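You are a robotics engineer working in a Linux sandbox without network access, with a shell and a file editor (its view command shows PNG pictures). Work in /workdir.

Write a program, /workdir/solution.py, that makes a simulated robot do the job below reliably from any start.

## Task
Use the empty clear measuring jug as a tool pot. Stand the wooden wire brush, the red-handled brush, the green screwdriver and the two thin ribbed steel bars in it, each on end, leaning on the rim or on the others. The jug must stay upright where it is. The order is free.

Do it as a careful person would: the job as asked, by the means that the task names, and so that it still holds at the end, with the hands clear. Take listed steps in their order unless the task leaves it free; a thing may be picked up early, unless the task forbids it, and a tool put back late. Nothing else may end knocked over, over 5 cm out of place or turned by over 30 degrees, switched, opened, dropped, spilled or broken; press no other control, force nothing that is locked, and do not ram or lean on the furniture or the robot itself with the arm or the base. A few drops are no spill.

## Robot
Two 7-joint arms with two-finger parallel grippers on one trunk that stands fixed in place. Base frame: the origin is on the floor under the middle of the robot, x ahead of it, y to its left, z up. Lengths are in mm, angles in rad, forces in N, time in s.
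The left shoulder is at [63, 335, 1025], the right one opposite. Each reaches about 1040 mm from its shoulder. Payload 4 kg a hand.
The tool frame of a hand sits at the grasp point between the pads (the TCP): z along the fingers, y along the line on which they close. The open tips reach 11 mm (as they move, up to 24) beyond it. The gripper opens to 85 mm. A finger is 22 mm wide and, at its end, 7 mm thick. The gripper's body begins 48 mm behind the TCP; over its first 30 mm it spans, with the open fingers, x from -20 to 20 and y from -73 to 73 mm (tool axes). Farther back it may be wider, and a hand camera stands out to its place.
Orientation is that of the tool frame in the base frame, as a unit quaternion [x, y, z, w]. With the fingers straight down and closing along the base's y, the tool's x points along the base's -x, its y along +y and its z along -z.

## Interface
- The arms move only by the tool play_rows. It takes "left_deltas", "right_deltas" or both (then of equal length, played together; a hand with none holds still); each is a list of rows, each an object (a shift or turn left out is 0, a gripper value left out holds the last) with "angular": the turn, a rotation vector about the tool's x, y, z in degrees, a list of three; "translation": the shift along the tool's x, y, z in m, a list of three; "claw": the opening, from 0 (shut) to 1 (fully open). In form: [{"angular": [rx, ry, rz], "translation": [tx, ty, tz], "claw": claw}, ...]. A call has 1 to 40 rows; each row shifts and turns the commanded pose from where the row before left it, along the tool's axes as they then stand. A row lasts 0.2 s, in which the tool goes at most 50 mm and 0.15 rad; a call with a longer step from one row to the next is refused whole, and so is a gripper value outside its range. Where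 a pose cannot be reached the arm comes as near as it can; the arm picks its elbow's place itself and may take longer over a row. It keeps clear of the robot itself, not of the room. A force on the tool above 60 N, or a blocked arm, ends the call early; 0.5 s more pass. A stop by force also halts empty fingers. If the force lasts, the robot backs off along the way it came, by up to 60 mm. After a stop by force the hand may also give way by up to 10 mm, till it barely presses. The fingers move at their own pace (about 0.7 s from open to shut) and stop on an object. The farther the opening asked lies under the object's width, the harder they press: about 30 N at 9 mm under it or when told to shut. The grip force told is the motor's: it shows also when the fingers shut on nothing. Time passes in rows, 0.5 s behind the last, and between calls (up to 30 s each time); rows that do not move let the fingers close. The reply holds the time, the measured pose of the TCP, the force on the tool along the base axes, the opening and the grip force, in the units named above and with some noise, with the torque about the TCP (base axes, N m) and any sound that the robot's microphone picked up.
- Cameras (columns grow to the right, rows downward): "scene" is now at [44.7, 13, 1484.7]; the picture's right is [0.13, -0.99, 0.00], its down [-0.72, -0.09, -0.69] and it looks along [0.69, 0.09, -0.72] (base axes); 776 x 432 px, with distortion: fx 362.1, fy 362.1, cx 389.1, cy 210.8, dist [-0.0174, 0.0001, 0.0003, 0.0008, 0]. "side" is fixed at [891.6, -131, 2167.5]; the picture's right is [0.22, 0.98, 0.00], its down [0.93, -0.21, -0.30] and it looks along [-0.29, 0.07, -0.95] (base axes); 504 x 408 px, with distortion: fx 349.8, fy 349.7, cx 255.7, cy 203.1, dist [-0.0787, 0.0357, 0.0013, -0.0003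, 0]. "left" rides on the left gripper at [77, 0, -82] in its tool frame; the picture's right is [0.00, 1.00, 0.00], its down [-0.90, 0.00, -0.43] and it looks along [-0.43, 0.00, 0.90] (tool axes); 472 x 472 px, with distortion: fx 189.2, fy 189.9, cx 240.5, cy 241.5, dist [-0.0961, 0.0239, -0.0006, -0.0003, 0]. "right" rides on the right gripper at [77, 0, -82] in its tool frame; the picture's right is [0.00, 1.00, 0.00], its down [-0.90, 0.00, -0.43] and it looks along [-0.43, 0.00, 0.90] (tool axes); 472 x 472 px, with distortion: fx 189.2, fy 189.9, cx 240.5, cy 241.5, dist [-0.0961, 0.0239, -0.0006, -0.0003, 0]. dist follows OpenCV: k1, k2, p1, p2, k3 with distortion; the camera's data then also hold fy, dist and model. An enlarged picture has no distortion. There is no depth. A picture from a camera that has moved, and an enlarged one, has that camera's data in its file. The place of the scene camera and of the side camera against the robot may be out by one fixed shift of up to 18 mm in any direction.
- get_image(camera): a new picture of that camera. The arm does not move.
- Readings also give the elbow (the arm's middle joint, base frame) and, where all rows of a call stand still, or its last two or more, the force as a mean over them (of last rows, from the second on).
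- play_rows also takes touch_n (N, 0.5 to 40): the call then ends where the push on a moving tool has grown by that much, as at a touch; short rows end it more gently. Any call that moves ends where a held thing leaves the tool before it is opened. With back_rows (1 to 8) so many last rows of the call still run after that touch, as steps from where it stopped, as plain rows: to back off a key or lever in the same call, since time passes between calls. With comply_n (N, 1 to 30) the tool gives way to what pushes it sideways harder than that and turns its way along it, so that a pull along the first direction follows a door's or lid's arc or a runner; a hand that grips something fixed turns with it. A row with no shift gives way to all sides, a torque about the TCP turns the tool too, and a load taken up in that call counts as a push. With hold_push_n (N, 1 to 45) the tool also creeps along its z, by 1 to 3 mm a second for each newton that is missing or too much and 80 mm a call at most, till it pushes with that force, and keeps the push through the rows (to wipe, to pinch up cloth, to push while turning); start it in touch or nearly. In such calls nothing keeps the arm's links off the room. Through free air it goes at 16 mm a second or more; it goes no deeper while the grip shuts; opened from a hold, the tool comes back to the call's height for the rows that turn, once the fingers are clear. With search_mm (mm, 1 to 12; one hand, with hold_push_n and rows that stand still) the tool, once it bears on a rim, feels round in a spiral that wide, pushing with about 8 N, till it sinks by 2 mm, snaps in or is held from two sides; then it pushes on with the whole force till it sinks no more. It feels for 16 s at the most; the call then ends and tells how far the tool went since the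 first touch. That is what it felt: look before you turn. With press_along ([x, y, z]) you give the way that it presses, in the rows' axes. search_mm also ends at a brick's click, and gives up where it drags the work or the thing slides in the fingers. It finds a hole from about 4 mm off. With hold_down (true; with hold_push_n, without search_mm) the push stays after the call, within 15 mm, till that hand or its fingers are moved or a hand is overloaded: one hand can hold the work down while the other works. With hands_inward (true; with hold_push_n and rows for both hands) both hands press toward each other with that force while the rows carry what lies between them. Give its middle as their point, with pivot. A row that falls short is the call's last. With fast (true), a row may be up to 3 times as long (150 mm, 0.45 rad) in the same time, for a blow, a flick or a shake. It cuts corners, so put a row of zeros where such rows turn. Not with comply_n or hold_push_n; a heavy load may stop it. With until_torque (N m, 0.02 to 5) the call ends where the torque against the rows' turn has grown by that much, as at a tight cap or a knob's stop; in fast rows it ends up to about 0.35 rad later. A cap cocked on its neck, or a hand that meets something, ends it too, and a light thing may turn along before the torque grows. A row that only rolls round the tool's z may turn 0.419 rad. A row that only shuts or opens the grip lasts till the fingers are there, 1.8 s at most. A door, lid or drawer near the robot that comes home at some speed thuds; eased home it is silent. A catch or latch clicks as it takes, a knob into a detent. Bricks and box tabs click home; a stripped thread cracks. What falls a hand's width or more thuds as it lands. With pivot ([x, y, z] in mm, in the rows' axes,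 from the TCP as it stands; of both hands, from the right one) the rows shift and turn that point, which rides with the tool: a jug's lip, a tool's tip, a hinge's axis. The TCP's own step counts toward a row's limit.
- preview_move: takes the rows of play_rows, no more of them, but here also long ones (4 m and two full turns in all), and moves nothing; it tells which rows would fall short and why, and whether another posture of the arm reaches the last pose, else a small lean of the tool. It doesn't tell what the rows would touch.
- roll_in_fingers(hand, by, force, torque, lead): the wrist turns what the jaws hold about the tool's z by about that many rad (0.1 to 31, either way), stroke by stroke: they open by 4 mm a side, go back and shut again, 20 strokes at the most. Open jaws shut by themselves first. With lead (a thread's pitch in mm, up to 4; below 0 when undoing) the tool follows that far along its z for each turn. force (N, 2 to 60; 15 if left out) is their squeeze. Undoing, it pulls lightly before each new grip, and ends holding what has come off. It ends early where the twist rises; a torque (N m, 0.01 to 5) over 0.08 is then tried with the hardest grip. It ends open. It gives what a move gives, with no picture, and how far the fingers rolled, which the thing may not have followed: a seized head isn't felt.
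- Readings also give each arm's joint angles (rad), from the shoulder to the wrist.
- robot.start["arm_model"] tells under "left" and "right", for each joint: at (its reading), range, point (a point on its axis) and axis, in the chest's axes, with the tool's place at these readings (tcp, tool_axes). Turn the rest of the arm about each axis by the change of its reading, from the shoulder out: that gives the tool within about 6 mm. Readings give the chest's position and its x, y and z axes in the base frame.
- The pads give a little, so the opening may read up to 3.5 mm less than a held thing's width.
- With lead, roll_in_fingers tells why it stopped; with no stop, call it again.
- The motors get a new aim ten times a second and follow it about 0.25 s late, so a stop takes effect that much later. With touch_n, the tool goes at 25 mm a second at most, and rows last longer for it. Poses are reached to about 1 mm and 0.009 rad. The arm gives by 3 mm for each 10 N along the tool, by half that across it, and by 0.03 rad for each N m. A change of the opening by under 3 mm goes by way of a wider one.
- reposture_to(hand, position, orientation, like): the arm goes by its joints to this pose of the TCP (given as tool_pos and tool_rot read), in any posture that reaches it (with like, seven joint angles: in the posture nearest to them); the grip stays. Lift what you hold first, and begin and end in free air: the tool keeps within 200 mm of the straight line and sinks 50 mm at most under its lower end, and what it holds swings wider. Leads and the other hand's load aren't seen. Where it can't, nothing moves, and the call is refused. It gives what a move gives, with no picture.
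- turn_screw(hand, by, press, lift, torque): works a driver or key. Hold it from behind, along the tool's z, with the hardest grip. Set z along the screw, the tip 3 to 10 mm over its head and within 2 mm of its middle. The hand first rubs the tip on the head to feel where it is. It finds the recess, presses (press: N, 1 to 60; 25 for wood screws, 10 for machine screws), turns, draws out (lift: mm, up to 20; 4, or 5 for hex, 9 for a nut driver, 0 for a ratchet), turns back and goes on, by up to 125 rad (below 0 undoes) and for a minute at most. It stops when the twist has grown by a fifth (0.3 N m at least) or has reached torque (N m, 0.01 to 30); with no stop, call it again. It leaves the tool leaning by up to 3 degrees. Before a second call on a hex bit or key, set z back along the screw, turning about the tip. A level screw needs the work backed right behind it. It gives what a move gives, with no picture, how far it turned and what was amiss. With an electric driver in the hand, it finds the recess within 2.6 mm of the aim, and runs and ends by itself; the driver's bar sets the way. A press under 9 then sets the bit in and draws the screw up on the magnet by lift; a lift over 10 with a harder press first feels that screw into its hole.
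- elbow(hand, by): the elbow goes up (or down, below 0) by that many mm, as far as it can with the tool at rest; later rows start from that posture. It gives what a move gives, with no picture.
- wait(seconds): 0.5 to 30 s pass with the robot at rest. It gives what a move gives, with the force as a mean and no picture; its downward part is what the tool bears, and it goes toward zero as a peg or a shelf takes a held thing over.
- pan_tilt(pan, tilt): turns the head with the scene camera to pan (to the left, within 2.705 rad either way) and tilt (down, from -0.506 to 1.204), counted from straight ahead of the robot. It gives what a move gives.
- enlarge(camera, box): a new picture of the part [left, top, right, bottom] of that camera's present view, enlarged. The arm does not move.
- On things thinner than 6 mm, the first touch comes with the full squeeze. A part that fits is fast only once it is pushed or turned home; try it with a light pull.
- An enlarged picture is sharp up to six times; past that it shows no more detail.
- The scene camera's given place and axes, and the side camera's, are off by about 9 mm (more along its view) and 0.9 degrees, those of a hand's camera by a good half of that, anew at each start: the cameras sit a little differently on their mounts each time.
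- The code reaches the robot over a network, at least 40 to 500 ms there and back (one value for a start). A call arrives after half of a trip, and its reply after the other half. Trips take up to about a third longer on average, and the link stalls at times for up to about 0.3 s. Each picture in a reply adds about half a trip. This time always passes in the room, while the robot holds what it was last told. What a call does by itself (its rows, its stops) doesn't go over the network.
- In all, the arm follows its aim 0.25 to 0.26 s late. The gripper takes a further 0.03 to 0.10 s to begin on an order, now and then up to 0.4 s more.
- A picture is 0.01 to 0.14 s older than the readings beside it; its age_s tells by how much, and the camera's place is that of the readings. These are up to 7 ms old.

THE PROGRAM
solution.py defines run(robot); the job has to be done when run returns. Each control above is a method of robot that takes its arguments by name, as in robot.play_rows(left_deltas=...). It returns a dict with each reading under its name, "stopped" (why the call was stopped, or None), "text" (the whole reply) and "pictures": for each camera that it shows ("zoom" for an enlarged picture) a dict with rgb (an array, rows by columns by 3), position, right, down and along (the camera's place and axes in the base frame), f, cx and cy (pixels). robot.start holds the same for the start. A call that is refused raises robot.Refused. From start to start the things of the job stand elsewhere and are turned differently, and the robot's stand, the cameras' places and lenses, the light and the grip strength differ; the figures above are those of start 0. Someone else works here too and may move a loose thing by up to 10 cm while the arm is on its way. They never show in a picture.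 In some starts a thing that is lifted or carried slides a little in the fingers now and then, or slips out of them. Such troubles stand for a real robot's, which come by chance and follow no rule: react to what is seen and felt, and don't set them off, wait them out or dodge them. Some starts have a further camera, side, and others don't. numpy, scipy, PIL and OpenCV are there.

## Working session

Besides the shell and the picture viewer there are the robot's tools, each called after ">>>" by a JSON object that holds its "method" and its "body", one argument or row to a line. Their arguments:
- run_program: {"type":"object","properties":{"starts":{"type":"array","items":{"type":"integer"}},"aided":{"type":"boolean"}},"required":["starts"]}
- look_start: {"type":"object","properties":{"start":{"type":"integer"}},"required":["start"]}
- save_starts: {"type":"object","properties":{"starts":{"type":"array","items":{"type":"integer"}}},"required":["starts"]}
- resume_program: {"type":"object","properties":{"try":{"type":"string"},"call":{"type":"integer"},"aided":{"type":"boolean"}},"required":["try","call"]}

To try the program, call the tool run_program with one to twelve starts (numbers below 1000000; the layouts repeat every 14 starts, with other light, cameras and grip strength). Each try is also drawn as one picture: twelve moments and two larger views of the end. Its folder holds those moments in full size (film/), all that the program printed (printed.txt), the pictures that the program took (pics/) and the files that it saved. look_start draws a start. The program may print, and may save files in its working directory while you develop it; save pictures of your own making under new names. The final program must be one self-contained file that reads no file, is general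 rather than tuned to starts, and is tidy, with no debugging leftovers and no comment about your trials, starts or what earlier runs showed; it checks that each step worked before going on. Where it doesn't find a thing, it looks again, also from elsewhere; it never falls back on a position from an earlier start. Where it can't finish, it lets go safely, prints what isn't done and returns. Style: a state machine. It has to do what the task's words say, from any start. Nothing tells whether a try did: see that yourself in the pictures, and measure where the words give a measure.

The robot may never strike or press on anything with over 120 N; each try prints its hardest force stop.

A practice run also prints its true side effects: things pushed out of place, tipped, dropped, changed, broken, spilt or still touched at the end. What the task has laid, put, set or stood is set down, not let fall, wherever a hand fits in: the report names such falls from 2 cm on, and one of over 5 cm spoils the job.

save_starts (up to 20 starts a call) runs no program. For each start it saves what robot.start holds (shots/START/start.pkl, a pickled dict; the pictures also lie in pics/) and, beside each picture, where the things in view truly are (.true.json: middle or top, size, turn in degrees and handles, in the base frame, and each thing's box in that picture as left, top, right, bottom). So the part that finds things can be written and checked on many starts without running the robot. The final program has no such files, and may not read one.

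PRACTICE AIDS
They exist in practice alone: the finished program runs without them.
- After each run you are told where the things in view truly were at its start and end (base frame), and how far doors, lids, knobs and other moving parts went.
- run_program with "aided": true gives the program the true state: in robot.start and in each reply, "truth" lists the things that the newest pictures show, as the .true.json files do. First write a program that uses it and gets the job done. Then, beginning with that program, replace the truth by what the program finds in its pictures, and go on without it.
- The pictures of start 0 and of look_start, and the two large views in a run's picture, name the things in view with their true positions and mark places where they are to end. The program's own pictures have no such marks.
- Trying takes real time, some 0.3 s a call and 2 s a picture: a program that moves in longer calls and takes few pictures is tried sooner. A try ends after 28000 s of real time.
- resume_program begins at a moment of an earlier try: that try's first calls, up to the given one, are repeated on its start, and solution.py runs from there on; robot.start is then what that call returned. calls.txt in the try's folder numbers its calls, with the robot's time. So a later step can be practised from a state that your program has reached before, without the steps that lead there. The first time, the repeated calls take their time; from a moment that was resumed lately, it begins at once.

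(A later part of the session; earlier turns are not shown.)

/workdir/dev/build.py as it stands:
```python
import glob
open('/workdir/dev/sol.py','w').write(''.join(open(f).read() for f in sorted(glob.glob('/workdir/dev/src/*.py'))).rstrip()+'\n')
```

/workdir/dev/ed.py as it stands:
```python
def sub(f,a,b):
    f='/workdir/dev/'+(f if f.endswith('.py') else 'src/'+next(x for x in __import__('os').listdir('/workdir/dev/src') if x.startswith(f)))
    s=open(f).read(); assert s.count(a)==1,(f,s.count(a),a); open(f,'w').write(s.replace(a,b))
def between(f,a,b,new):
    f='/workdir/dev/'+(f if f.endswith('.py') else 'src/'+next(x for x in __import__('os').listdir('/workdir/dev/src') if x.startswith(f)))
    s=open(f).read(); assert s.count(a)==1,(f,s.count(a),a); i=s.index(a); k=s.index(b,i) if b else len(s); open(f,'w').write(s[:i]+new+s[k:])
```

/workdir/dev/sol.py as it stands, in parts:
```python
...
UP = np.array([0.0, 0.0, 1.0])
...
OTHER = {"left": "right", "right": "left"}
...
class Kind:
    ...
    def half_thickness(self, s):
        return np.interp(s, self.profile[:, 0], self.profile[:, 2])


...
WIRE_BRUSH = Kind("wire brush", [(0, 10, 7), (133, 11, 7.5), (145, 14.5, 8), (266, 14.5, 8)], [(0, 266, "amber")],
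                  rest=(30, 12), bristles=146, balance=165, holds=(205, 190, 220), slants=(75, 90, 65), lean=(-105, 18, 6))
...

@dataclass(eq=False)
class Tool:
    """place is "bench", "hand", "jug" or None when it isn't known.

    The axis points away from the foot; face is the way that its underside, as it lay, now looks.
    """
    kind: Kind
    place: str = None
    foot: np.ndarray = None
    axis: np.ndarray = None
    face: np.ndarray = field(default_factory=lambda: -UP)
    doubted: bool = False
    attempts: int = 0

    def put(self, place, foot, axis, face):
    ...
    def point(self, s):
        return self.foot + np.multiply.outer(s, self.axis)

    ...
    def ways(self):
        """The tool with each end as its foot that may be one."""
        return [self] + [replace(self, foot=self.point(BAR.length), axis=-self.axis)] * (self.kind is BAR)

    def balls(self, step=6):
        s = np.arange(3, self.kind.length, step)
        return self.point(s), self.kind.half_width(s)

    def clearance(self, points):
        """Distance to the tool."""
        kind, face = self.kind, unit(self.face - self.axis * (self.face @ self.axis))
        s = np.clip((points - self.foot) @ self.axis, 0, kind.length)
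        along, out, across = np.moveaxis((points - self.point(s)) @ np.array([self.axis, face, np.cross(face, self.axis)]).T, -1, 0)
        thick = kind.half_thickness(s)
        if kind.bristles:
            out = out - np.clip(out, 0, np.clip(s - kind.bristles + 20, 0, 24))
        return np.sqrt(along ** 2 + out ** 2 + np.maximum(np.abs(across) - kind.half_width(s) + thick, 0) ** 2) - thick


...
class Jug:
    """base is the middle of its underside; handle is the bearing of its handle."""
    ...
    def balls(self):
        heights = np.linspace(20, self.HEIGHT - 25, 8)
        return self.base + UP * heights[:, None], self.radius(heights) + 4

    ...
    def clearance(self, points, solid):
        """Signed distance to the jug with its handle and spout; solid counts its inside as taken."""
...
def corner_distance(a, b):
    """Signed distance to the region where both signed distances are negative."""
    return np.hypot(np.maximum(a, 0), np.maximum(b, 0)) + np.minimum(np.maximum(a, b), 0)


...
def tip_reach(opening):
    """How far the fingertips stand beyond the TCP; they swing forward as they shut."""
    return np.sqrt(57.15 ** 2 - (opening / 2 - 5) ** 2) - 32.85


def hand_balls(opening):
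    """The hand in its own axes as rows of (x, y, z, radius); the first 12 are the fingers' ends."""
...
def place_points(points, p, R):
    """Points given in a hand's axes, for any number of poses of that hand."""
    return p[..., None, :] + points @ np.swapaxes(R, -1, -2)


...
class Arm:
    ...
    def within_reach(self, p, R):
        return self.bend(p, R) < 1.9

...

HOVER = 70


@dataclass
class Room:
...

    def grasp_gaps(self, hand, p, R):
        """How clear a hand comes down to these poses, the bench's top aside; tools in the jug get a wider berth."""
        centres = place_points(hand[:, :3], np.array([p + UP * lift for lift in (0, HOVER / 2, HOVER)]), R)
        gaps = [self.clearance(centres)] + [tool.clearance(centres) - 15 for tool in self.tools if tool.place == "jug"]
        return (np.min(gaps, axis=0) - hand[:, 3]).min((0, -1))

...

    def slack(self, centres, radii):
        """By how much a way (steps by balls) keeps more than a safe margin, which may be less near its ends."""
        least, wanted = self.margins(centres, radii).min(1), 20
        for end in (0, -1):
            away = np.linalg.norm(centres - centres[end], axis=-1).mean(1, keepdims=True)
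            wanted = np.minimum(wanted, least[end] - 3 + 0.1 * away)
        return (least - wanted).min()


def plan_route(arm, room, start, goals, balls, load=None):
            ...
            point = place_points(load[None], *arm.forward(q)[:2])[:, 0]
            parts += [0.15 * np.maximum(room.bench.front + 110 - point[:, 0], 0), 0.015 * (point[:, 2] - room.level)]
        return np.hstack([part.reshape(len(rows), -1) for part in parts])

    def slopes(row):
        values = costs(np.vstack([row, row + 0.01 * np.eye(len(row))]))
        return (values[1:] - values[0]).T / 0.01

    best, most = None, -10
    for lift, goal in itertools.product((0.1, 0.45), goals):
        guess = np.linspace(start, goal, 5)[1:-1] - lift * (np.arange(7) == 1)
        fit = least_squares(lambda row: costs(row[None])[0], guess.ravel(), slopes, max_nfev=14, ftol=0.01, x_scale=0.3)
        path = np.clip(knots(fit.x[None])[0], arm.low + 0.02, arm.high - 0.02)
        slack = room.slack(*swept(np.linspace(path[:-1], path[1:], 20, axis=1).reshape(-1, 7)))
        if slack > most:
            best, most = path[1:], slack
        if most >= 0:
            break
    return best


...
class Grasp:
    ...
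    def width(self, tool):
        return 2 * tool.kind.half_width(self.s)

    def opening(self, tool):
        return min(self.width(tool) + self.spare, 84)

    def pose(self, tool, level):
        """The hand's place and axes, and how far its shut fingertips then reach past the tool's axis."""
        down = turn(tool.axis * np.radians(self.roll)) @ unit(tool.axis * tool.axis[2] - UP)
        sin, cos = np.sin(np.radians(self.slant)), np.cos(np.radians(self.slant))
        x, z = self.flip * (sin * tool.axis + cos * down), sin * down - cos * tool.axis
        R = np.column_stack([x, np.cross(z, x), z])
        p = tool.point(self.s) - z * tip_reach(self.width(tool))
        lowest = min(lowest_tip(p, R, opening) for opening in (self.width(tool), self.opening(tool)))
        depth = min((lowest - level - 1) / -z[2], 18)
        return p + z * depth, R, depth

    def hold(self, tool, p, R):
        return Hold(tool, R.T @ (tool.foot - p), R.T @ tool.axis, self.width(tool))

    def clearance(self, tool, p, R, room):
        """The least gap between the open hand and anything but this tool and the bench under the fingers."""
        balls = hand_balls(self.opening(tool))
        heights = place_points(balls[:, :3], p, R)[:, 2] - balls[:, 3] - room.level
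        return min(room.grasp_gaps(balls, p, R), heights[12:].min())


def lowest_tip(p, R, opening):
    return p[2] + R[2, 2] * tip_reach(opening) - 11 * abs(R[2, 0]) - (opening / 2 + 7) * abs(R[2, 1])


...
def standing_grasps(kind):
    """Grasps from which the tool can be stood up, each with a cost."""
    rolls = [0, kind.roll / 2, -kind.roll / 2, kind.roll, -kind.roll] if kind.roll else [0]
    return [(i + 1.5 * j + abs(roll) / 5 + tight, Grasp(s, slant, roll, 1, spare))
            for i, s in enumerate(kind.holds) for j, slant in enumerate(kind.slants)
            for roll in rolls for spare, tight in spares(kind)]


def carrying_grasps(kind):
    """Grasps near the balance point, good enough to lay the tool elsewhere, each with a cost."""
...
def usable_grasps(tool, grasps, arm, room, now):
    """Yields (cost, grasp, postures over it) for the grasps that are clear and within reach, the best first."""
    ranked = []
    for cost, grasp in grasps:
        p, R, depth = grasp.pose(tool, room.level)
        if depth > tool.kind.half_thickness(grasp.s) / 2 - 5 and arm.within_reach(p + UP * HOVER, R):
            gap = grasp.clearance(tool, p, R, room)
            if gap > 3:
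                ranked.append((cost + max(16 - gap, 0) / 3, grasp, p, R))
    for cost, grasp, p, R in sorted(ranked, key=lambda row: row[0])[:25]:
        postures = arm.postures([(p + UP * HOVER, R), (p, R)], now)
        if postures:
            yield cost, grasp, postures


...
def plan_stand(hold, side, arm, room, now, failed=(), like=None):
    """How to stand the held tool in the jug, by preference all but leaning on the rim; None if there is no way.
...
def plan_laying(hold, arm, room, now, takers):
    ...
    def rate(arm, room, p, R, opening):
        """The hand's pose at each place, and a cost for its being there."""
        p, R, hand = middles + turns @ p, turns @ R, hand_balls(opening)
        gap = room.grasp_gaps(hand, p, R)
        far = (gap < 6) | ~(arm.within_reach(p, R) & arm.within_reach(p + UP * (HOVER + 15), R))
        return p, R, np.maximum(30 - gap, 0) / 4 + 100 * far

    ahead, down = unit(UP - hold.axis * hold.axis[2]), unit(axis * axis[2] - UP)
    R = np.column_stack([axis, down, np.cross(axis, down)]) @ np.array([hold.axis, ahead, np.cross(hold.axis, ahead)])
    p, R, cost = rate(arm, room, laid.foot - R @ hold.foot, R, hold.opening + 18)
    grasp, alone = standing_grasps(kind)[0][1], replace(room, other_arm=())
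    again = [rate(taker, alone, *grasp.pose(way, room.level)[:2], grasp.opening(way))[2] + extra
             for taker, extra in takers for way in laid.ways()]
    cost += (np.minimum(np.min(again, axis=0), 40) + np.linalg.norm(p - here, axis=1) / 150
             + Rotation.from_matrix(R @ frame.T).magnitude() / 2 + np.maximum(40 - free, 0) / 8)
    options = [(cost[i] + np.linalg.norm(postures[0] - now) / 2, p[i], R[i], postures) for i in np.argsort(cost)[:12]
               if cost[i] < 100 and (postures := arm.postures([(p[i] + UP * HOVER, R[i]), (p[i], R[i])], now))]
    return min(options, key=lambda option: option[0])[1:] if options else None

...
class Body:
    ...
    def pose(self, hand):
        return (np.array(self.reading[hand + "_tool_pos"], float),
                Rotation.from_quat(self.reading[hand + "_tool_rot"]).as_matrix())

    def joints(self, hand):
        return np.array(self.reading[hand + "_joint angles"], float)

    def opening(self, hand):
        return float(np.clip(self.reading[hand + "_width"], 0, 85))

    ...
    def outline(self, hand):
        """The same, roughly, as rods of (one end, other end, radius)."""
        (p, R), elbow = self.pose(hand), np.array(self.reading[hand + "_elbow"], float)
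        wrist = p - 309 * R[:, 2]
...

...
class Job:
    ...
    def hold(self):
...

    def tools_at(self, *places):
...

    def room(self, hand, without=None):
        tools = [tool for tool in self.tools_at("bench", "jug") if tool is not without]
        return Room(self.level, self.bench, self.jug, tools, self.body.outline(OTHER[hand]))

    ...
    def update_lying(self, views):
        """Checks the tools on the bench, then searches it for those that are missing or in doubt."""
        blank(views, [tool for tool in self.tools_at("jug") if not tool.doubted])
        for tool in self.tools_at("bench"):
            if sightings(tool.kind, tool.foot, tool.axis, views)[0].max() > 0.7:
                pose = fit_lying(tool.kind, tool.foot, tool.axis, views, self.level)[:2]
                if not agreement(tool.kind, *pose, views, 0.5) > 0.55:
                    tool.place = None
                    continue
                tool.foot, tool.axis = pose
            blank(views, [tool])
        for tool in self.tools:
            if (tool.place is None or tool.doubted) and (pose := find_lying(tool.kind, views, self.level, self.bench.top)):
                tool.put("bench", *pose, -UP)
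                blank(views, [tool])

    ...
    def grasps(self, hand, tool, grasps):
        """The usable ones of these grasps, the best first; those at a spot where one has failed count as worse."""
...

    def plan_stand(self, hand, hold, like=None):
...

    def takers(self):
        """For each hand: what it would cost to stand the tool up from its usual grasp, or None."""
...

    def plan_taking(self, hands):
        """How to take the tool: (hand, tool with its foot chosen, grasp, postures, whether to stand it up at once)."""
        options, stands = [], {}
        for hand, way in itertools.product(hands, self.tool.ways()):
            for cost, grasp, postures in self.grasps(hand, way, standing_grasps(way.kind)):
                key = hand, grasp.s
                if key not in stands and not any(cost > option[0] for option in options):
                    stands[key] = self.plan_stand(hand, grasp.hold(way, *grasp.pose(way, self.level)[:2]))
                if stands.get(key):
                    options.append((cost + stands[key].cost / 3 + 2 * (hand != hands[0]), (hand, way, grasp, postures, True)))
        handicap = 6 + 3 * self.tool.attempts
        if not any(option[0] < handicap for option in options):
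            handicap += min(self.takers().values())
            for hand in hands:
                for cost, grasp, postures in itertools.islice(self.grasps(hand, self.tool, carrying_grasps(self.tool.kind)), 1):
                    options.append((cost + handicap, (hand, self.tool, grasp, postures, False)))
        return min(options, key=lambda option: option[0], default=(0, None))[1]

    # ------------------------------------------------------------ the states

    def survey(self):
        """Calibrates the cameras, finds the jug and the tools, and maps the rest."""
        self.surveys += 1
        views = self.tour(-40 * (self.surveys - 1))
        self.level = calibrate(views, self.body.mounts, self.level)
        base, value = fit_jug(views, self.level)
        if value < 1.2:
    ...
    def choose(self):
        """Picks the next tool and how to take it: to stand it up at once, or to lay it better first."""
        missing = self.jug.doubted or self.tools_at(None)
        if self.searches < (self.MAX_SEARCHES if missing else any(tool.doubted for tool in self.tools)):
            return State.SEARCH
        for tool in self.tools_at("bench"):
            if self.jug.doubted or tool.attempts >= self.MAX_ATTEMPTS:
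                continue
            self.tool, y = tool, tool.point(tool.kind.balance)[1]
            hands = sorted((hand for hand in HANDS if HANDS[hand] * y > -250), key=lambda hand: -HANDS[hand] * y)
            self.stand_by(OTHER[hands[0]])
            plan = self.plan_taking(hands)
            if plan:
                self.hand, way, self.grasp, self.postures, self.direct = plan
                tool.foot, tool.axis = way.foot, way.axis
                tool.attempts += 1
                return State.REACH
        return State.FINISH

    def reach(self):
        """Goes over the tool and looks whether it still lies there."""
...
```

```bash
cd /workdir/dev; python - <<'E'
from ed import *
between('50',"@dataclass\nclass Room:","    def clearance(self, points):",'''@dataclass
class Room:
    """What a moving hand has to keep clear of. Until the bench is mapped, all of it counts as cluttered.

    crown is the height that the jug and the tools in it may reach.
    """
    level: float
    bench: Bench
    jug: Jug
    tools: list
    other_arm: tuple
    crown: float

''')
between('50',"    def grasp_gaps(","    def slack(",'''    def berth(self, points):
        """Signed distance to all the space that tools in the jug could lean into."""
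        d = points - self.jug.base
        spread = np.clip(62 + 0.8 * (d[..., 2] - Jug.HEIGHT), 50, 125)
        return corner_distance(np.hypot(d[..., 0], d[..., 1]) - spread, d[..., 2] - self.crown)

    def margins(self, centres, radii):
        """On a new last axis: the gaps to what there is, and to where the tools in the jug could be."""
        gaps = self.gaps(centres, radii)
        return np.stack([gaps, self.berth(centres) - radii + 15 if self.crown > Jug.HEIGHT else gaps], -1)

    def tightness(self, hand, p, R):
        """A cost for bringing the hand down to these poses at the bench; 100 or more where it isn't clear."""
        centres = place_points(hand[:, :3], np.array([p + UP * lift for lift in (0, HOVER / 2, HOVER)]), R)
        gaps = [self.clearance(centres)] + [tool.clearance(centres) - 15 for tool in self.tools if tool.place == "jug"]
        gap, berth = ((part - hand[:, 3]).min((0, -1)) for part in (np.min(gaps, axis=0), self.berth(centres)))
        return np.maximum(16 - gap, 0) / 3 + np.maximum(5 - berth, 0) / 5 + 100 * (gap < 3)

''')
between('50',"    def clearance(self, tool, p, R, room):","def lowest_tip","\n")
sub('50',"        p = tool.point(self.s) - z * tip_reach(self.width(tool))\n","""        spot = np.maximum(tool.point(self.s), (-np.inf, -np.inf, level + tool.kind.half_thickness(self.s)))
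        p = spot - z * tip_reach(self.width(tool))
""")
sub('50',"""        if depth > tool.kind.half_thickness(grasp.s) / 2 - 5 and arm.within_reach(p + UP * HOVER, R):
            gap = grasp.clearance(tool, p, R, room)
            if gap > 3:
                ranked.append((cost + max(16 - gap, 0) / 3, grasp, p, R))
""","""        if depth > tool.kind.half_thickness(grasp.s) / 2 - 5 and arm.within_reach(p + UP * HOVER, R):
            hand = hand_balls(grasp.opening(tool))
            height = (place_points(hand[12:, :3], p, R)[:, 2] - hand[12:, 3]).min() - room.level
            cost += room.tightness(hand, p, R) + max(16 - height, 0) / 3
            if height > 4 and cost < 100:
                ranked.append((cost, grasp, p, R))
""")
sub('50',"""        p, R, hand = middles + turns @ p, turns @ R, hand_balls(opening)
        gap = room.grasp_gaps(hand, p, R)
        far = (gap < 6) | ~(arm.within_reach(p, R) & arm.within_reach(p + UP * (HOVER + 15), R))
        return p, R, np.maximum(30 - gap, 0) / 4 + 100 * far
""","""        p, R, hand = middles + turns @ p, turns @ R, hand_balls(opening) + (0, 0, 0, 5)
        far = ~(arm.within_reach(p, R) & arm.within_reach(p + UP * (HOVER + 15), R))
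        return p, R, room.tightness(hand, p, R) + 100 * far
""")
sub('50',"replace(room, other_arm=())","replace(room, other_arm=(), crown=FULL_CROWN)")
sub('50',"HOVER = 70\n","HOVER = 70\nFULL_CROWN = WIRE_BRUSH.length + 6\n")
sub('50',"""    best, most = None, -10
    for lift, goal in itertools.product((0.1, 0.45), goals):
        guess = np.linspace(start, goal, 5)[1:-1] - lift * (np.arange(7) == 1)
""","""    best, most, rng = None, -10, np.random.default_rng(5)
    for (lift, scatter), goal in itertools.product([(0.1, 0), (0.45, 0)] + [(0.3, 0.4)] * 5, goals):
        guess = np.linspace(start, goal, 5)[1:-1] - lift * (np.arange(7) == 1) + scatter * rng.normal(size=7)
""")
sub('50',"        if most >= 0:\n","        if most >= -3 * (scatter > 0):\n")
sub('70',"""        return Room(self.level, self.bench, self.jug, tools, self.body.outline(OTHER[hand]))""",
"""        crown = max([Jug.HEIGHT] + [tool.kind.length + 6 for tool in tools if tool.place == "jug"])
        return Room(self.level, self.bench, self.jug, tools, self.body.outline(OTHER[hand]), crown)""")
between('70',"    def plan_taking","    # ------------------------------------------------------------ the states",'''    def hemmed_in(self, tool):
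        """Whether the tool lies so near the jug that it would be hard to get at once others stand there."""
        room = Room(self.level, self.bench, self.jug, [], (), FULL_CROWN)
        costs = [next(usable_grasps(way, standing_grasps(way.kind), arm, room, self.body.joints(hand)), [100])[0]
                 for hand, arm in self.body.arms.items() for way in tool.ways()]
        return np.linalg.norm(tool.balls()[0] - self.jug.base, axis=1).min() < 190 and min(costs) > 5

    def plan_taking(self, hands, direct):
        """How to take the tool: (hand, tool with its foot chosen, grasp, postures, whether to stand it up at once)."""
        options, stands = [], {}
        for hand, way in itertools.product(hands if direct else (), self.tool.ways()):
            for cost, grasp, postures in self.grasps(hand, way, standing_grasps(way.kind)):
                key = hand, grasp.s
                if key not in stands and not any(cost > option[0] for option in options):
                    stands[key] = self.plan_stand(hand, grasp.hold(way, *grasp.pose(way, self.level)[:2]))
                if stands.get(key):
                    options.append((cost + stands[key].cost / 3 + 2 * (hand != hands[0]), (hand, way, grasp, postures, True)))
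        handicap = 6 + 3 * self.tool.attempts
        if not any(option[0] < handicap for option in options):
            handicap += min(self.takers().values()) if options else 0
            for hand in hands:
                for cost, grasp, postures in itertools.islice(self.grasps(hand, self.tool, carrying_grasps(self.tool.kind)), 1):
                    options.append((cost + handicap + 2 * (hand != hands[0]), (hand, self.tool, grasp, postures, False)))
        return min(options, key=lambda option: option[0], default=(0, None))[1]

''')
sub('70',"""        for tool in self.tools_at("bench"):
            if self.jug.doubted or tool.attempts >= self.MAX_ATTEMPTS:
                continue
""","""        left = [tool for tool in self.tools_at("bench") if tool.attempts < self.MAX_ATTEMPTS and not self.jug.doubted]
        hemmed = [tool for tool in left[1:] if tool.attempts < 2 and not self.tools_at("jug") and self.hemmed_in(tool)]
        for tool, direct in [(tool, False) for tool in hemmed] + [(tool, True) for tool in left]:
""")
sub('70',"plan = self.plan_taking(hands)","plan = self.plan_taking(hands, direct)")
E
python build.py; time python kin.py all 0
```

```text
3/0 ok t409 hi47 off0 cpu16 c[3, 6, 2, 7, 16] V lGcr lRcr rWcr rScr rScr
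4/0 ok t402 hi33 off0 cpu16 c[3, 2, 3, 8, 8] V lGcr lR~D lRcr rWcr rScr rScr
5/0 ok t476 hi37 off11 cpu17 c[3, 2, 3, 12, 12] V rS~D rS~D lG~D lGcr lRcr rWcr rScr rScr
6/0 ok t405 hi33 off0 cpu17 c[3, 2, 8, 2, 8] V lGcr lR~D lRcr rWcr rScr rScr
7/0 ok t381 hi26 off0 cpu13 c[4, 3, 2, 4, 9] V lGcr lRcr rWcr rScr rScr
8/0 ok t421 hi59 off0 cpu16 c[3, 10, 7, 7, 16] V lGcr lRcr rWcr rS~D rScr rScr
9/0 ok t509 hi50 off3 cpu17 c[3, 2, 6, 4, 12] V rS~D lGcr lR~D lRcr rW~D rWcr rScr rScr
10/0 ok t488 hi21 off7 cpu19 c[3, 2, 7, 11, 18] V rS~D lGcr lR~D lRcr rWcr rScr rS~D rScr
11/0 ok t460 hi67 off0 cpu17 c[3, 3, 2, 5, 12] V lS~D lG~D rGcr lRcr rWcr rScr lScr
12/0 ok t456 hi46 off3 cpu18 c[3, 6, 6, 6, 13] V lG~D lGcr lRcr rW~D rWcr rScr rScr
13/0 ok t515 hi47 off2 cpu20 c[3, 3, 3, 8, 12] V rS~D lG~D lGcr lRcr rW~D rWcr rScr rScr
11 of 11
real	1m40.722s
user	3m4.438s
sys	0m1.814s
```

```bash
cd /workdir/dev; time python kin.py all 1,2,3,4 | grep -v "ok.*cpu[0-9]* c\[[0-9], [0-9]*, [0-9]*, 1\?[0-9], 1\?[0-9]\] V[^[]*$" | cut -c1-200
```

```text
3/1 FAIL t56 hi0 off0 cpu0 c[] Vdev/sol.py", line 1249, in step
    return getattr(self, state.name.lower())()
           ~~~~~~~~~~~~~~~~~~~
4/1 FAIL t57 hi0 off0 cpu0 c[] Vdev/sol.py", line 1249, in step
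    return getattr(self, state.name.lower())()
           ~~~~~~~~~~~~~~~~~~~
5/1 FAIL t56 hi0 off0 cpu0 c[] Vdev/sol.py", line 1249, in step
    return getattr(self, state.name.lower())()
           ~~~~~~~~~~~~~~~~~~~
6/1 FAIL t56 hi0 off0 cpu0 c[] Vdev/sol.py", line 1249, in step
    return getattr(self, state.name.lower())()
           ~~~~~~~~~~~~~~~~~~~
7/1 FAIL t56 hi0 off0 cpu0 c[] Vdev/sol.py", line 1249, in step
    return getattr(self, state.name.lower())()
           ~~~~~~~~~~~~~~~~~~~
8/1 FAIL t54 hi0 off0 cpu0 c[] Vdev/sol.py", line 1249, in step
    return getattr(self, state.name.lower())()
           ~~~~~~~~~~~~~~~~~~~
9/1 FAIL t54 hi0 off0 cpu0 c[] Vdev/sol.py", line 1249, in step
    return getattr(self, state.name.lower())()
           ~~~~~~~~~~~~~~~~~~~
10/1 FAIL t56 hi0 off0 cpu0 c[] Vdev/sol.py", line 1249, in step
    return getattr(self, state.name.lower())()
           ~~~~~~~~~~~~~~~~~~~
11/1 FAIL t56 hi0 off0 cpu0 c[] Vdev/sol.py", line 1249, in step
    return getattr(self, state.name.lower())()
           ~~~~~~~~~~~~~~~~~~~
12/1 FAIL t54 hi0 off0 cpu0 c[] Vdev/sol.py", line 1249, in step
    return getattr(self, state.name.lower())()
           ~~~~~~~~~~~~~~~~~~~
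13/1 FAIL t54 hi0 off0 cpu0 c[] Vdev/sol.py", line 1249, in step
    return getattr(self, state.name.lower())()
           ~~~~~~~~~~~~~~~~~~~
3/2 FAIL t56 hi0 off0 cpu0 c[] Vdev/sol.py", line 1249, in step
    return getattr(self, state.name.lower())()
           ~~~~~~~~~~~~~~~~~~~
4/2 FAIL t57 hi0 off0 cpu0 c[] Vdev/sol.py", line 1249, in step
    return getattr(self, state.name.lower())()
           ~~~~~~~~~~~~~~~~~~~
5/2 FAIL t56 hi0 off0 cpu0 c[] Vdev/sol.py", line 1249, in step
    return getattr(self, state.name.lower())()
           ~~~~~~~~~~~~~~~~~~~
6/2 FAIL t56 hi0 off0 cpu0 c[] Vdev/sol.py", line 1249, in step
    return getattr(self, state.name.lower())()
           ~~~~~~~~~~~~~~~~~~~
7/2 FAIL t56 hi0 off0 cpu0 c[] Vdev/sol.py", line 1249, in step
    return getattr(self, state.name.lower())()
           ~~~~~~~~~~~~~~~~~~~
8/2 FAIL t54 hi0 off0 cpu0 c[] Vdev/sol.py", line 1249, in step
    return getattr(self, state.name.lower())()
           ~~~~~~~~~~~~~~~~~~~
9/2 FAIL t54 hi0 off0 cpu0 c[] Vdev/sol.py", line 1249, in step
    return getattr(self, state.name.lower())()
           ~~~~~~~~~~~~~~~~~~~
10/2 FAIL t56 hi0 off0 cpu0 c[] Vdev/sol.py", line 1249, in step
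    return getattr(self, state.name.lower())()
           ~~~~~~~~~~~~~~~~~~~
11/2 FAIL t56 hi0 off0 cpu0 c[] Vdev/sol.py", line 1249, in step
    return getattr(self, state.name.lower())()
           ~~~~~~~~~~~~~~~~~~~
12/2 FAIL t54 hi0 off0 cpu0 c[] Vdev/sol.py", line 1249, in step
    return getattr(self, state.name.lower())()
           ~~~~~~~~~~~~~~~~~~~
13/2 FAIL t54 hi0 off0 cpu0 c[] Vdev/sol.py", line 1249, in step
    return getattr(self, state.name.lower())()
           ~~~~~~~~~~~~~~~~~~~
3/3 FAIL t56 hi0 off0 cpu0 c[] Vdev/sol.py", line 1249, in step
    return getattr(self, state.name.lower())()
           ~~~~~~~~~~~~~~~~~~~
4/3 FAIL t57 hi0 off0 cpu0 c[] Vdev/sol.py", line 1249, in step
    return getattr(self, state.name.lower())()
           ~~~~~~~~~~~~~~~~~~~
5/3 FAIL t56 hi0 off0 cpu0 c[] Vdev/sol.py", line 1249, in step
    return getattr(self, state.name.lower())()
           ~~~~~~~~~~~~~~~~~~~
6/3 FAIL t56 hi0 off0 cpu0 c[] Vdev/sol.py", line 1249, in step
    return getattr(self, state.name.lower())()
           ~~~~~~~~~~~~~~~~~~~
7/3 FAIL t56 hi0 off0 cpu0 c[] Vdev/sol.py", line 1249, in step
    return getattr(self, state.name.lower())()
           ~~~~~~~~~~~~~~~~~~~
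8/3 FAIL t54 hi0 off0 cpu0 c[] Vdev/sol.py", line 1249, in step
    return getattr(self, state.name.lower())()
           ~~~~~~~~~~~~~~~~~~~
9/3 FAIL t54 hi0 off0 cpu0 c[] Vdev/sol.py", line 1249, in step
    return getattr(self, state.name.lower())()
           ~~~~~~~~~~~~~~~~~~~
10/3 FAIL t56 hi0 off0 cpu0 c[] Vdev/sol.py", line 1249, in step
    return getattr(self, state.name.lower())()
           ~~~~~~~~~~~~~~~~~~~
11/3 FAIL t56 hi0 off0 cpu0 c[] Vdev/sol.py", line 1249, in step
    return getattr(self, state.name.lower())()
           ~~~~~~~~~~~~~~~~~~~
12/3 FAIL t54 hi0 off0 cpu0 c[] Vdev/sol.py", line 1249, in step
    return getattr(self, state.name.lower())()
           ~~~~~~~~~~~~~~~~~~~
13/3 FAIL t54 hi0 off0 cpu0 c[] Vdev/sol.py", line 1249, in step
    return getattr(self, state.name.lower())()
           ~~~~~~~~~~~~~~~~~~~
3/4 FAIL t56 hi0 off0 cpu0 c[] Vdev/sol.py", line 1249, in step
    return getattr(self, state.name.lower())()
           ~~~~~~~~~~~~~~~~~~~
4/4 FAIL t57 hi0 off0 cpu0 c[] Vdev/sol.py", line 1249, in step
    return getattr(self, state.name.lower())()
           ~~~~~~~~~~~~~~~~~~~
5/4 FAIL t56 hi0 off0 cpu0 c[] Vdev/sol.py", line 1249, in step
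    return getattr(self, state.name.lower())()
           ~~~~~~~~~~~~~~~~~~~
6/4 FAIL t56 hi0 off0 cpu0 c[] Vdev/sol.py", line 1249, in step
    return getattr(self, state.name.lower())()
           ~~~~~~~~~~~~~~~~~~~
7/4 FAIL t56 hi0 off0 cpu0 c[] Vdev/sol.py", line 1249, in step
    return getattr(self, state.name.lower())()
           ~~~~~~~~~~~~~~~~~~~
8/4 FAIL t54 hi0 off0 cpu0 c[] Vdev/sol.py", line 1249, in step
    return getattr(self, state.name.lower())()
           ~~~~~~~~~~~~~~~~~~~
9/4 FAIL t54 hi0 off0 cpu0 c[] Vdev/sol.py", line 1249, in step
    return getattr(self, state.name.lower())()
           ~~~~~~~~~~~~~~~~~~~
10/4 FAIL t56 hi0 off0 cpu0 c[] Vdev/sol.py", line 1249, in step
    return getattr(self, state.name.lower())()
           ~~~~~~~~~~~~~~~~~~~
11/4 FAIL t56 hi0 off0 cpu0 c[] Vdev/sol.py", line 1249, in step
    return getattr(self, state.name.lower())()
           ~~~~~~~~~~~~~~~~~~~
12/4 FAIL t54 hi0 off0 cpu0 c[] Vdev/sol.py", line 1249, in step
    return getattr(self, state.name.lower())()
           ~~~~~~~~~~~~~~~~~~~
13/4 FAIL t54 hi0 off0 cpu0 c[] Vdev/sol.py", line 1249, in step
    return getattr(self, state.name.lower())()
           ~~~~~~~~~~~~~~~~~~~
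0 of 44
real	0m7.469s
user	0m13.154s
sys	0m1.314s
```

```bash
cd /workdir/dev; ls; wc -l src/*.py sol.py kin.py dbg.py; cat kin.py
```

```text
__pycache__
build.py
dbg.py
ed.py
exp_rows.py
geo1.py
geo2.py
kin.py
klib.py
maps
mk_maps.py
ov.py
rp.py
sheet.py
sol.py
sol011.py
sol016.py
src
summ.py
t_arr.py
t_cal.py
t_col.py
t_det.py
t_end.py
t_g.py
t_grip.py
t_h.py
t_look.py
t_ly.py
t_map.py
t_multi.sh
t_ov.py
t_plan.py
t_ref.py
t_st.py
t_stand.py
t_wire.py
tool_overview.py
viewlog.py
viewmany.py
    64 src/00_head.py
   169 src/10_view.py
   218 src/20_tools.py
   120 src/30_jug.py
    60 src/35_bench.py
   133 src/40_arm.py
   299 src/50_plan.py
   137 src/60_body.py
   478 src/70_job.py
  1678 sol.py
   107 kin.py
   120 dbg.py
  3583 total
"""Kinematic harness: kin.py LAYOUTS SEEDS [v]; seed 0 is the recorded layout, others scatter the things."""
import os; os.environ['OMP_NUM_THREADS']='1'; os.environ['OPENBLAS_NUM_THREADS']='1'
import sys,pickle,time,traceback
import sol
from sol import *
np.set_printoptions(precision=1,suppress=True,linewidth=200)
KINDS={k.name:k for k in (SCREWDRIVER,RED_BRUSH,WIRE_BRUSH,BAR)}
class SimBody(Body):
    def __init__(s,m,job):
        st=m['start']; s.job=job; chest=np.array(st['chest position'])
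        s.arms={h:Arm(st['arm_model'][h],chest) for h in HANDS}; s.loads=dict.fromkeys(HANDS); s.reading={}; s.lenses={'left':{'rgb':np.zeros((9,9))},'right':{'rgb':np.zeros((9,9))},'scene':0}
        s.t=0; s.high=0; s.off=0
        for h in HANDS: s.put(h,np.array(st[h+'_joint angles'])); s.reading[h+'_width']=85
    def put(s,h,q,dt=0):
        p,R,pts,_=s.arms[h].forward(q[None]); s.t+=dt
        s.reading.update({h+'_tool_pos':p[0],h+'_tool_rot':Rotation.from_matrix(R[0]).as_quat(),h+'_joint angles':q,h+'_elbow':pts[0,3]})
        if s.loads[h]:
            c=place_points(s.loads[h].balls()[:,:3],p[0],R[0]); m=c.mean(0)
            if np.linalg.norm((c[c[:,2].argmin()]-s.job.jug.base)[:2])>50:
                s.high+=dt*(c[:,2].min()>s.job.level+130); s.off+=dt*(m[0]<s.job.bench.front+30)
    def set_fingers(s,h,o): s.reading[h+'_width']=o if o else s.job.grasp.width(s.job.tool); s.t+=1
    def look(s,*a,**k): return None
    def trace(s,h,places,frames,touch=None):
        q=s.joints(h); arm=s.arms[h]
        for p,R in zip(places,frames):
            if touch:
                low=lowest_tip(p,R,s.opening(h)); floor=s.job.level
                if s.loads[h]:
                    b=s.loads[h].balls(); c=place_points(b[:,:3],p,R); i=(c[:,2]-b[:,3]).argmin()
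                    low=min(low,c[i,2]-b[i,3]+(9 if s.loads[h].tool.kind.bristles and abs(R[2]@s.loads[h].axis)<.5 else 0))
                    if np.linalg.norm((c[i]-s.job.jug.base)[:2])<50: low=(p+R@s.loads[h].foot)[2]-4
                if low<floor: return True
            lo,hi=arm.low,arm.high; arm.low,arm.high=lo-.13,hi+.13
            q1,ok=arm.inverse(p,R,q[None],5); arm.low,arm.high=lo,hi
            q=q1[0]; s.put(h,q,.2)
        if np.linalg.norm(s.pose(h)[0]-p)>12: raise Blocked('fell short')
        return False
    def follow(s,h,route,p,R):
        q=s.joints(h)
        for k in route:
            for x in np.linspace(q,k,7)[1:]: s.put(h,x,(1+np.abs(k-q).max()*2.6)/6)
            q=k
        s.trace(h,[p],[R])
class Sim(Job):
    def __init__(s,n,seed,verbose=False):
        m=pickle.load(open(f'/workdir/dev/maps/{n}.pkl','rb')); s.m=m; s.verbose=verbose; s.rng=rng=np.random.default_rng(seed*100+n); s.seed=seed
        B=sol.Body; sol.Body=lambda r:SimBody(m,s); Job.__init__(s,None); sol.Body=B
        s.seq=''; s.costs=[]; sol.print=lambda *a:setattr(s,'seq',s.seq+'['+a[0].replace('A move was cut short: ','').replace('there is ','')[:30]+']')
    def look_over_bench(s): return []
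    def survey(s):
        s.surveys+=1; s.tour(-40*(s.surveys-1)); m,rng=s.m,s.rng
        s.bench=Bench.__new__(Bench); s.bench.__dict__=m['bench']; s.level=m['level']; s.jug=Jug(*m['jug']); s.jug.base=s.jug.base.copy()
        if s.seed:
            for _ in range(999):
                s.jug.base[:2]=s.bench.front+rng.uniform(110,290),rng.uniform(-120,150); s.jug.handle=rng.uniform(0,6.3)
                if s.bench.clearance(s.jug.base+UP*30+heading(np.arange(12)/2)*75).min()>15: break
        for t,(k,f,a) in zip(s.tools,m['tools']):
            t.put('bench',f,a,-UP)
            if s.seed:
                t.place=None
                for _ in range(9999):
                    y=rng.uniform(*{SCREWDRIVER:(0,420),RED_BRUSH:(250,560),WIRE_BRUSH:(-470,-170),BAR:(-420,20)}[t.kind]); c=np.array([s.bench.front+rng.uniform(70,400 if y>0 else 310),y,s.level+t.kind.rest[0]])
                    t.axis=unit(heading(rng.uniform(0,6.3) if y>0 or rng.random()<.3 else rng.normal(0,.3)+np.pi*rng.integers(2))+UP*t.kind.slope); t.foot=c-t.axis*t.kind.length/2
                    C,r=t.balls(); room=Room(s.level,s.bench,s.jug,s.tools_at('bench'),())
                    if (room.clearance(C)-r).min()>25 and Grid.at(s.bench.inset,C).min()>15: break
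                t.place='bench'
        return State.CHOOSE
    def update_lying(s,v): pass
    def update_standing(s,v): pass
    def update_jug(s,v): return True
    def update_hold(s,v,wide=True): s.follow_hold('hand')
    def straddles(s): return True
    def look_at_jug(s): return []
    def look_from_above(s,*a): Job.look_from_above(s,*a); return []
    def open_hand(s,place,o):
        t=s.tool; Job.open_hand(s,place,o)
        if place=='bench':
            c=t.point(t.kind.length/2); c[2]=s.level+t.kind.rest[0]; t.axis=unit(unit(t.axis*(1,1,0))+UP*t.kind.slope); t.foot=c-t.axis*t.kind.length/2; t.face=-UP
    def release(s):
        s.costs.append(s.stand.cost); r=Job.release(s); t=s.tool
        if s.rng.random()<.5:
            b=np.arctan2(t.axis[1],t.axis[0])+s.rng.normal(0,.3)
            for u in [t]+[u for u in s.tools_at('jug') if u is not t and t.kind is WIRE_BRUSH and s.rng.random()<.5]:
                if u is not t: b=(b+np.arctan2(u.axis[1],u.axis[0]))/2 if u.kind is SCREWDRIVER else np.arctan2(u.axis[1],u.axis[0])+s.rng.normal(0,.3)
                u.foot=s.jug.base+UP*4-heading(b)*(42-u.kind.half_thickness(0)); u.axis=unit(s.jug.base+UP*145+heading(b)*(55-u.kind.half_thickness(160))-u.foot)
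        return r
    def step(s,st):
        s.seq+={'SURVEY':'V','CHOOSE':'','GRIP':'','CARRY':'c','LOWER':'','RELEASE':'r','LAY_DOWN':'D','INSPECT':'','SEARCH':'S','RECOVER':'!'}.get(st.name,'') if st is not State.REACH else f" {s.hand[0]}{s.tool.kind.name[0].upper()}"+('' if s.direct else '~')
        if s.verbose: print(st.name,f't{s.body.t:.0f}',*((s.tool.kind.name,s.grasp,s.tool.point(s.tool.kind.length/2),np.degrees(np.arctan2(*s.tool.axis[1::-1])).round()) if st is State.REACH else (s.body.joints(s.hand),s.body.pose(s.hand)[0]) if s.hand else ()))
        if len(s.seq)>150: return State.FINISH
        return Job.step(s,st)
def one(a):
    t=time.process_time(); j=Sim(*a)
    try: j.run()
    except Exception: j.seq+=traceback.format_exc()[-400:]
    ok=all(t.place=='jug' for t in j.tools)
    return ok,f"{a[0]}/{a[1]} {'ok' if ok else 'FAIL'} t{j.body.t:.0f} hi{j.body.high:.0f} off{j.body.off:.0f} cpu{time.process_time()-t:.0f} c{np.round(j.costs).astype(int).tolist()} {j.seq.replace('[All five tools stand in the ju]','')[:110]}"
if __name__=='__main__':
    from multiprocessing import Pool
    L=[int(f[:-4]) for f in os.listdir('/workdir/dev/maps')] if sys.argv[1]=='all' else list(map(int,sys.argv[1].split(',')))
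    A=[(n,k,'v' in sys.argv[3:]) for k in map(int,sys.argv[2].split(',')) for n in sorted(L)]
    with Pool(2) as P:
        good=0
        for ok,line in P.imap(one,A):
            good+=ok
            if not(ok and 'q' in sys.argv[3:] and '[' not in line.split('] ',1)[1]): print(line,flush=True)
    print(good,'of',len(A))
```

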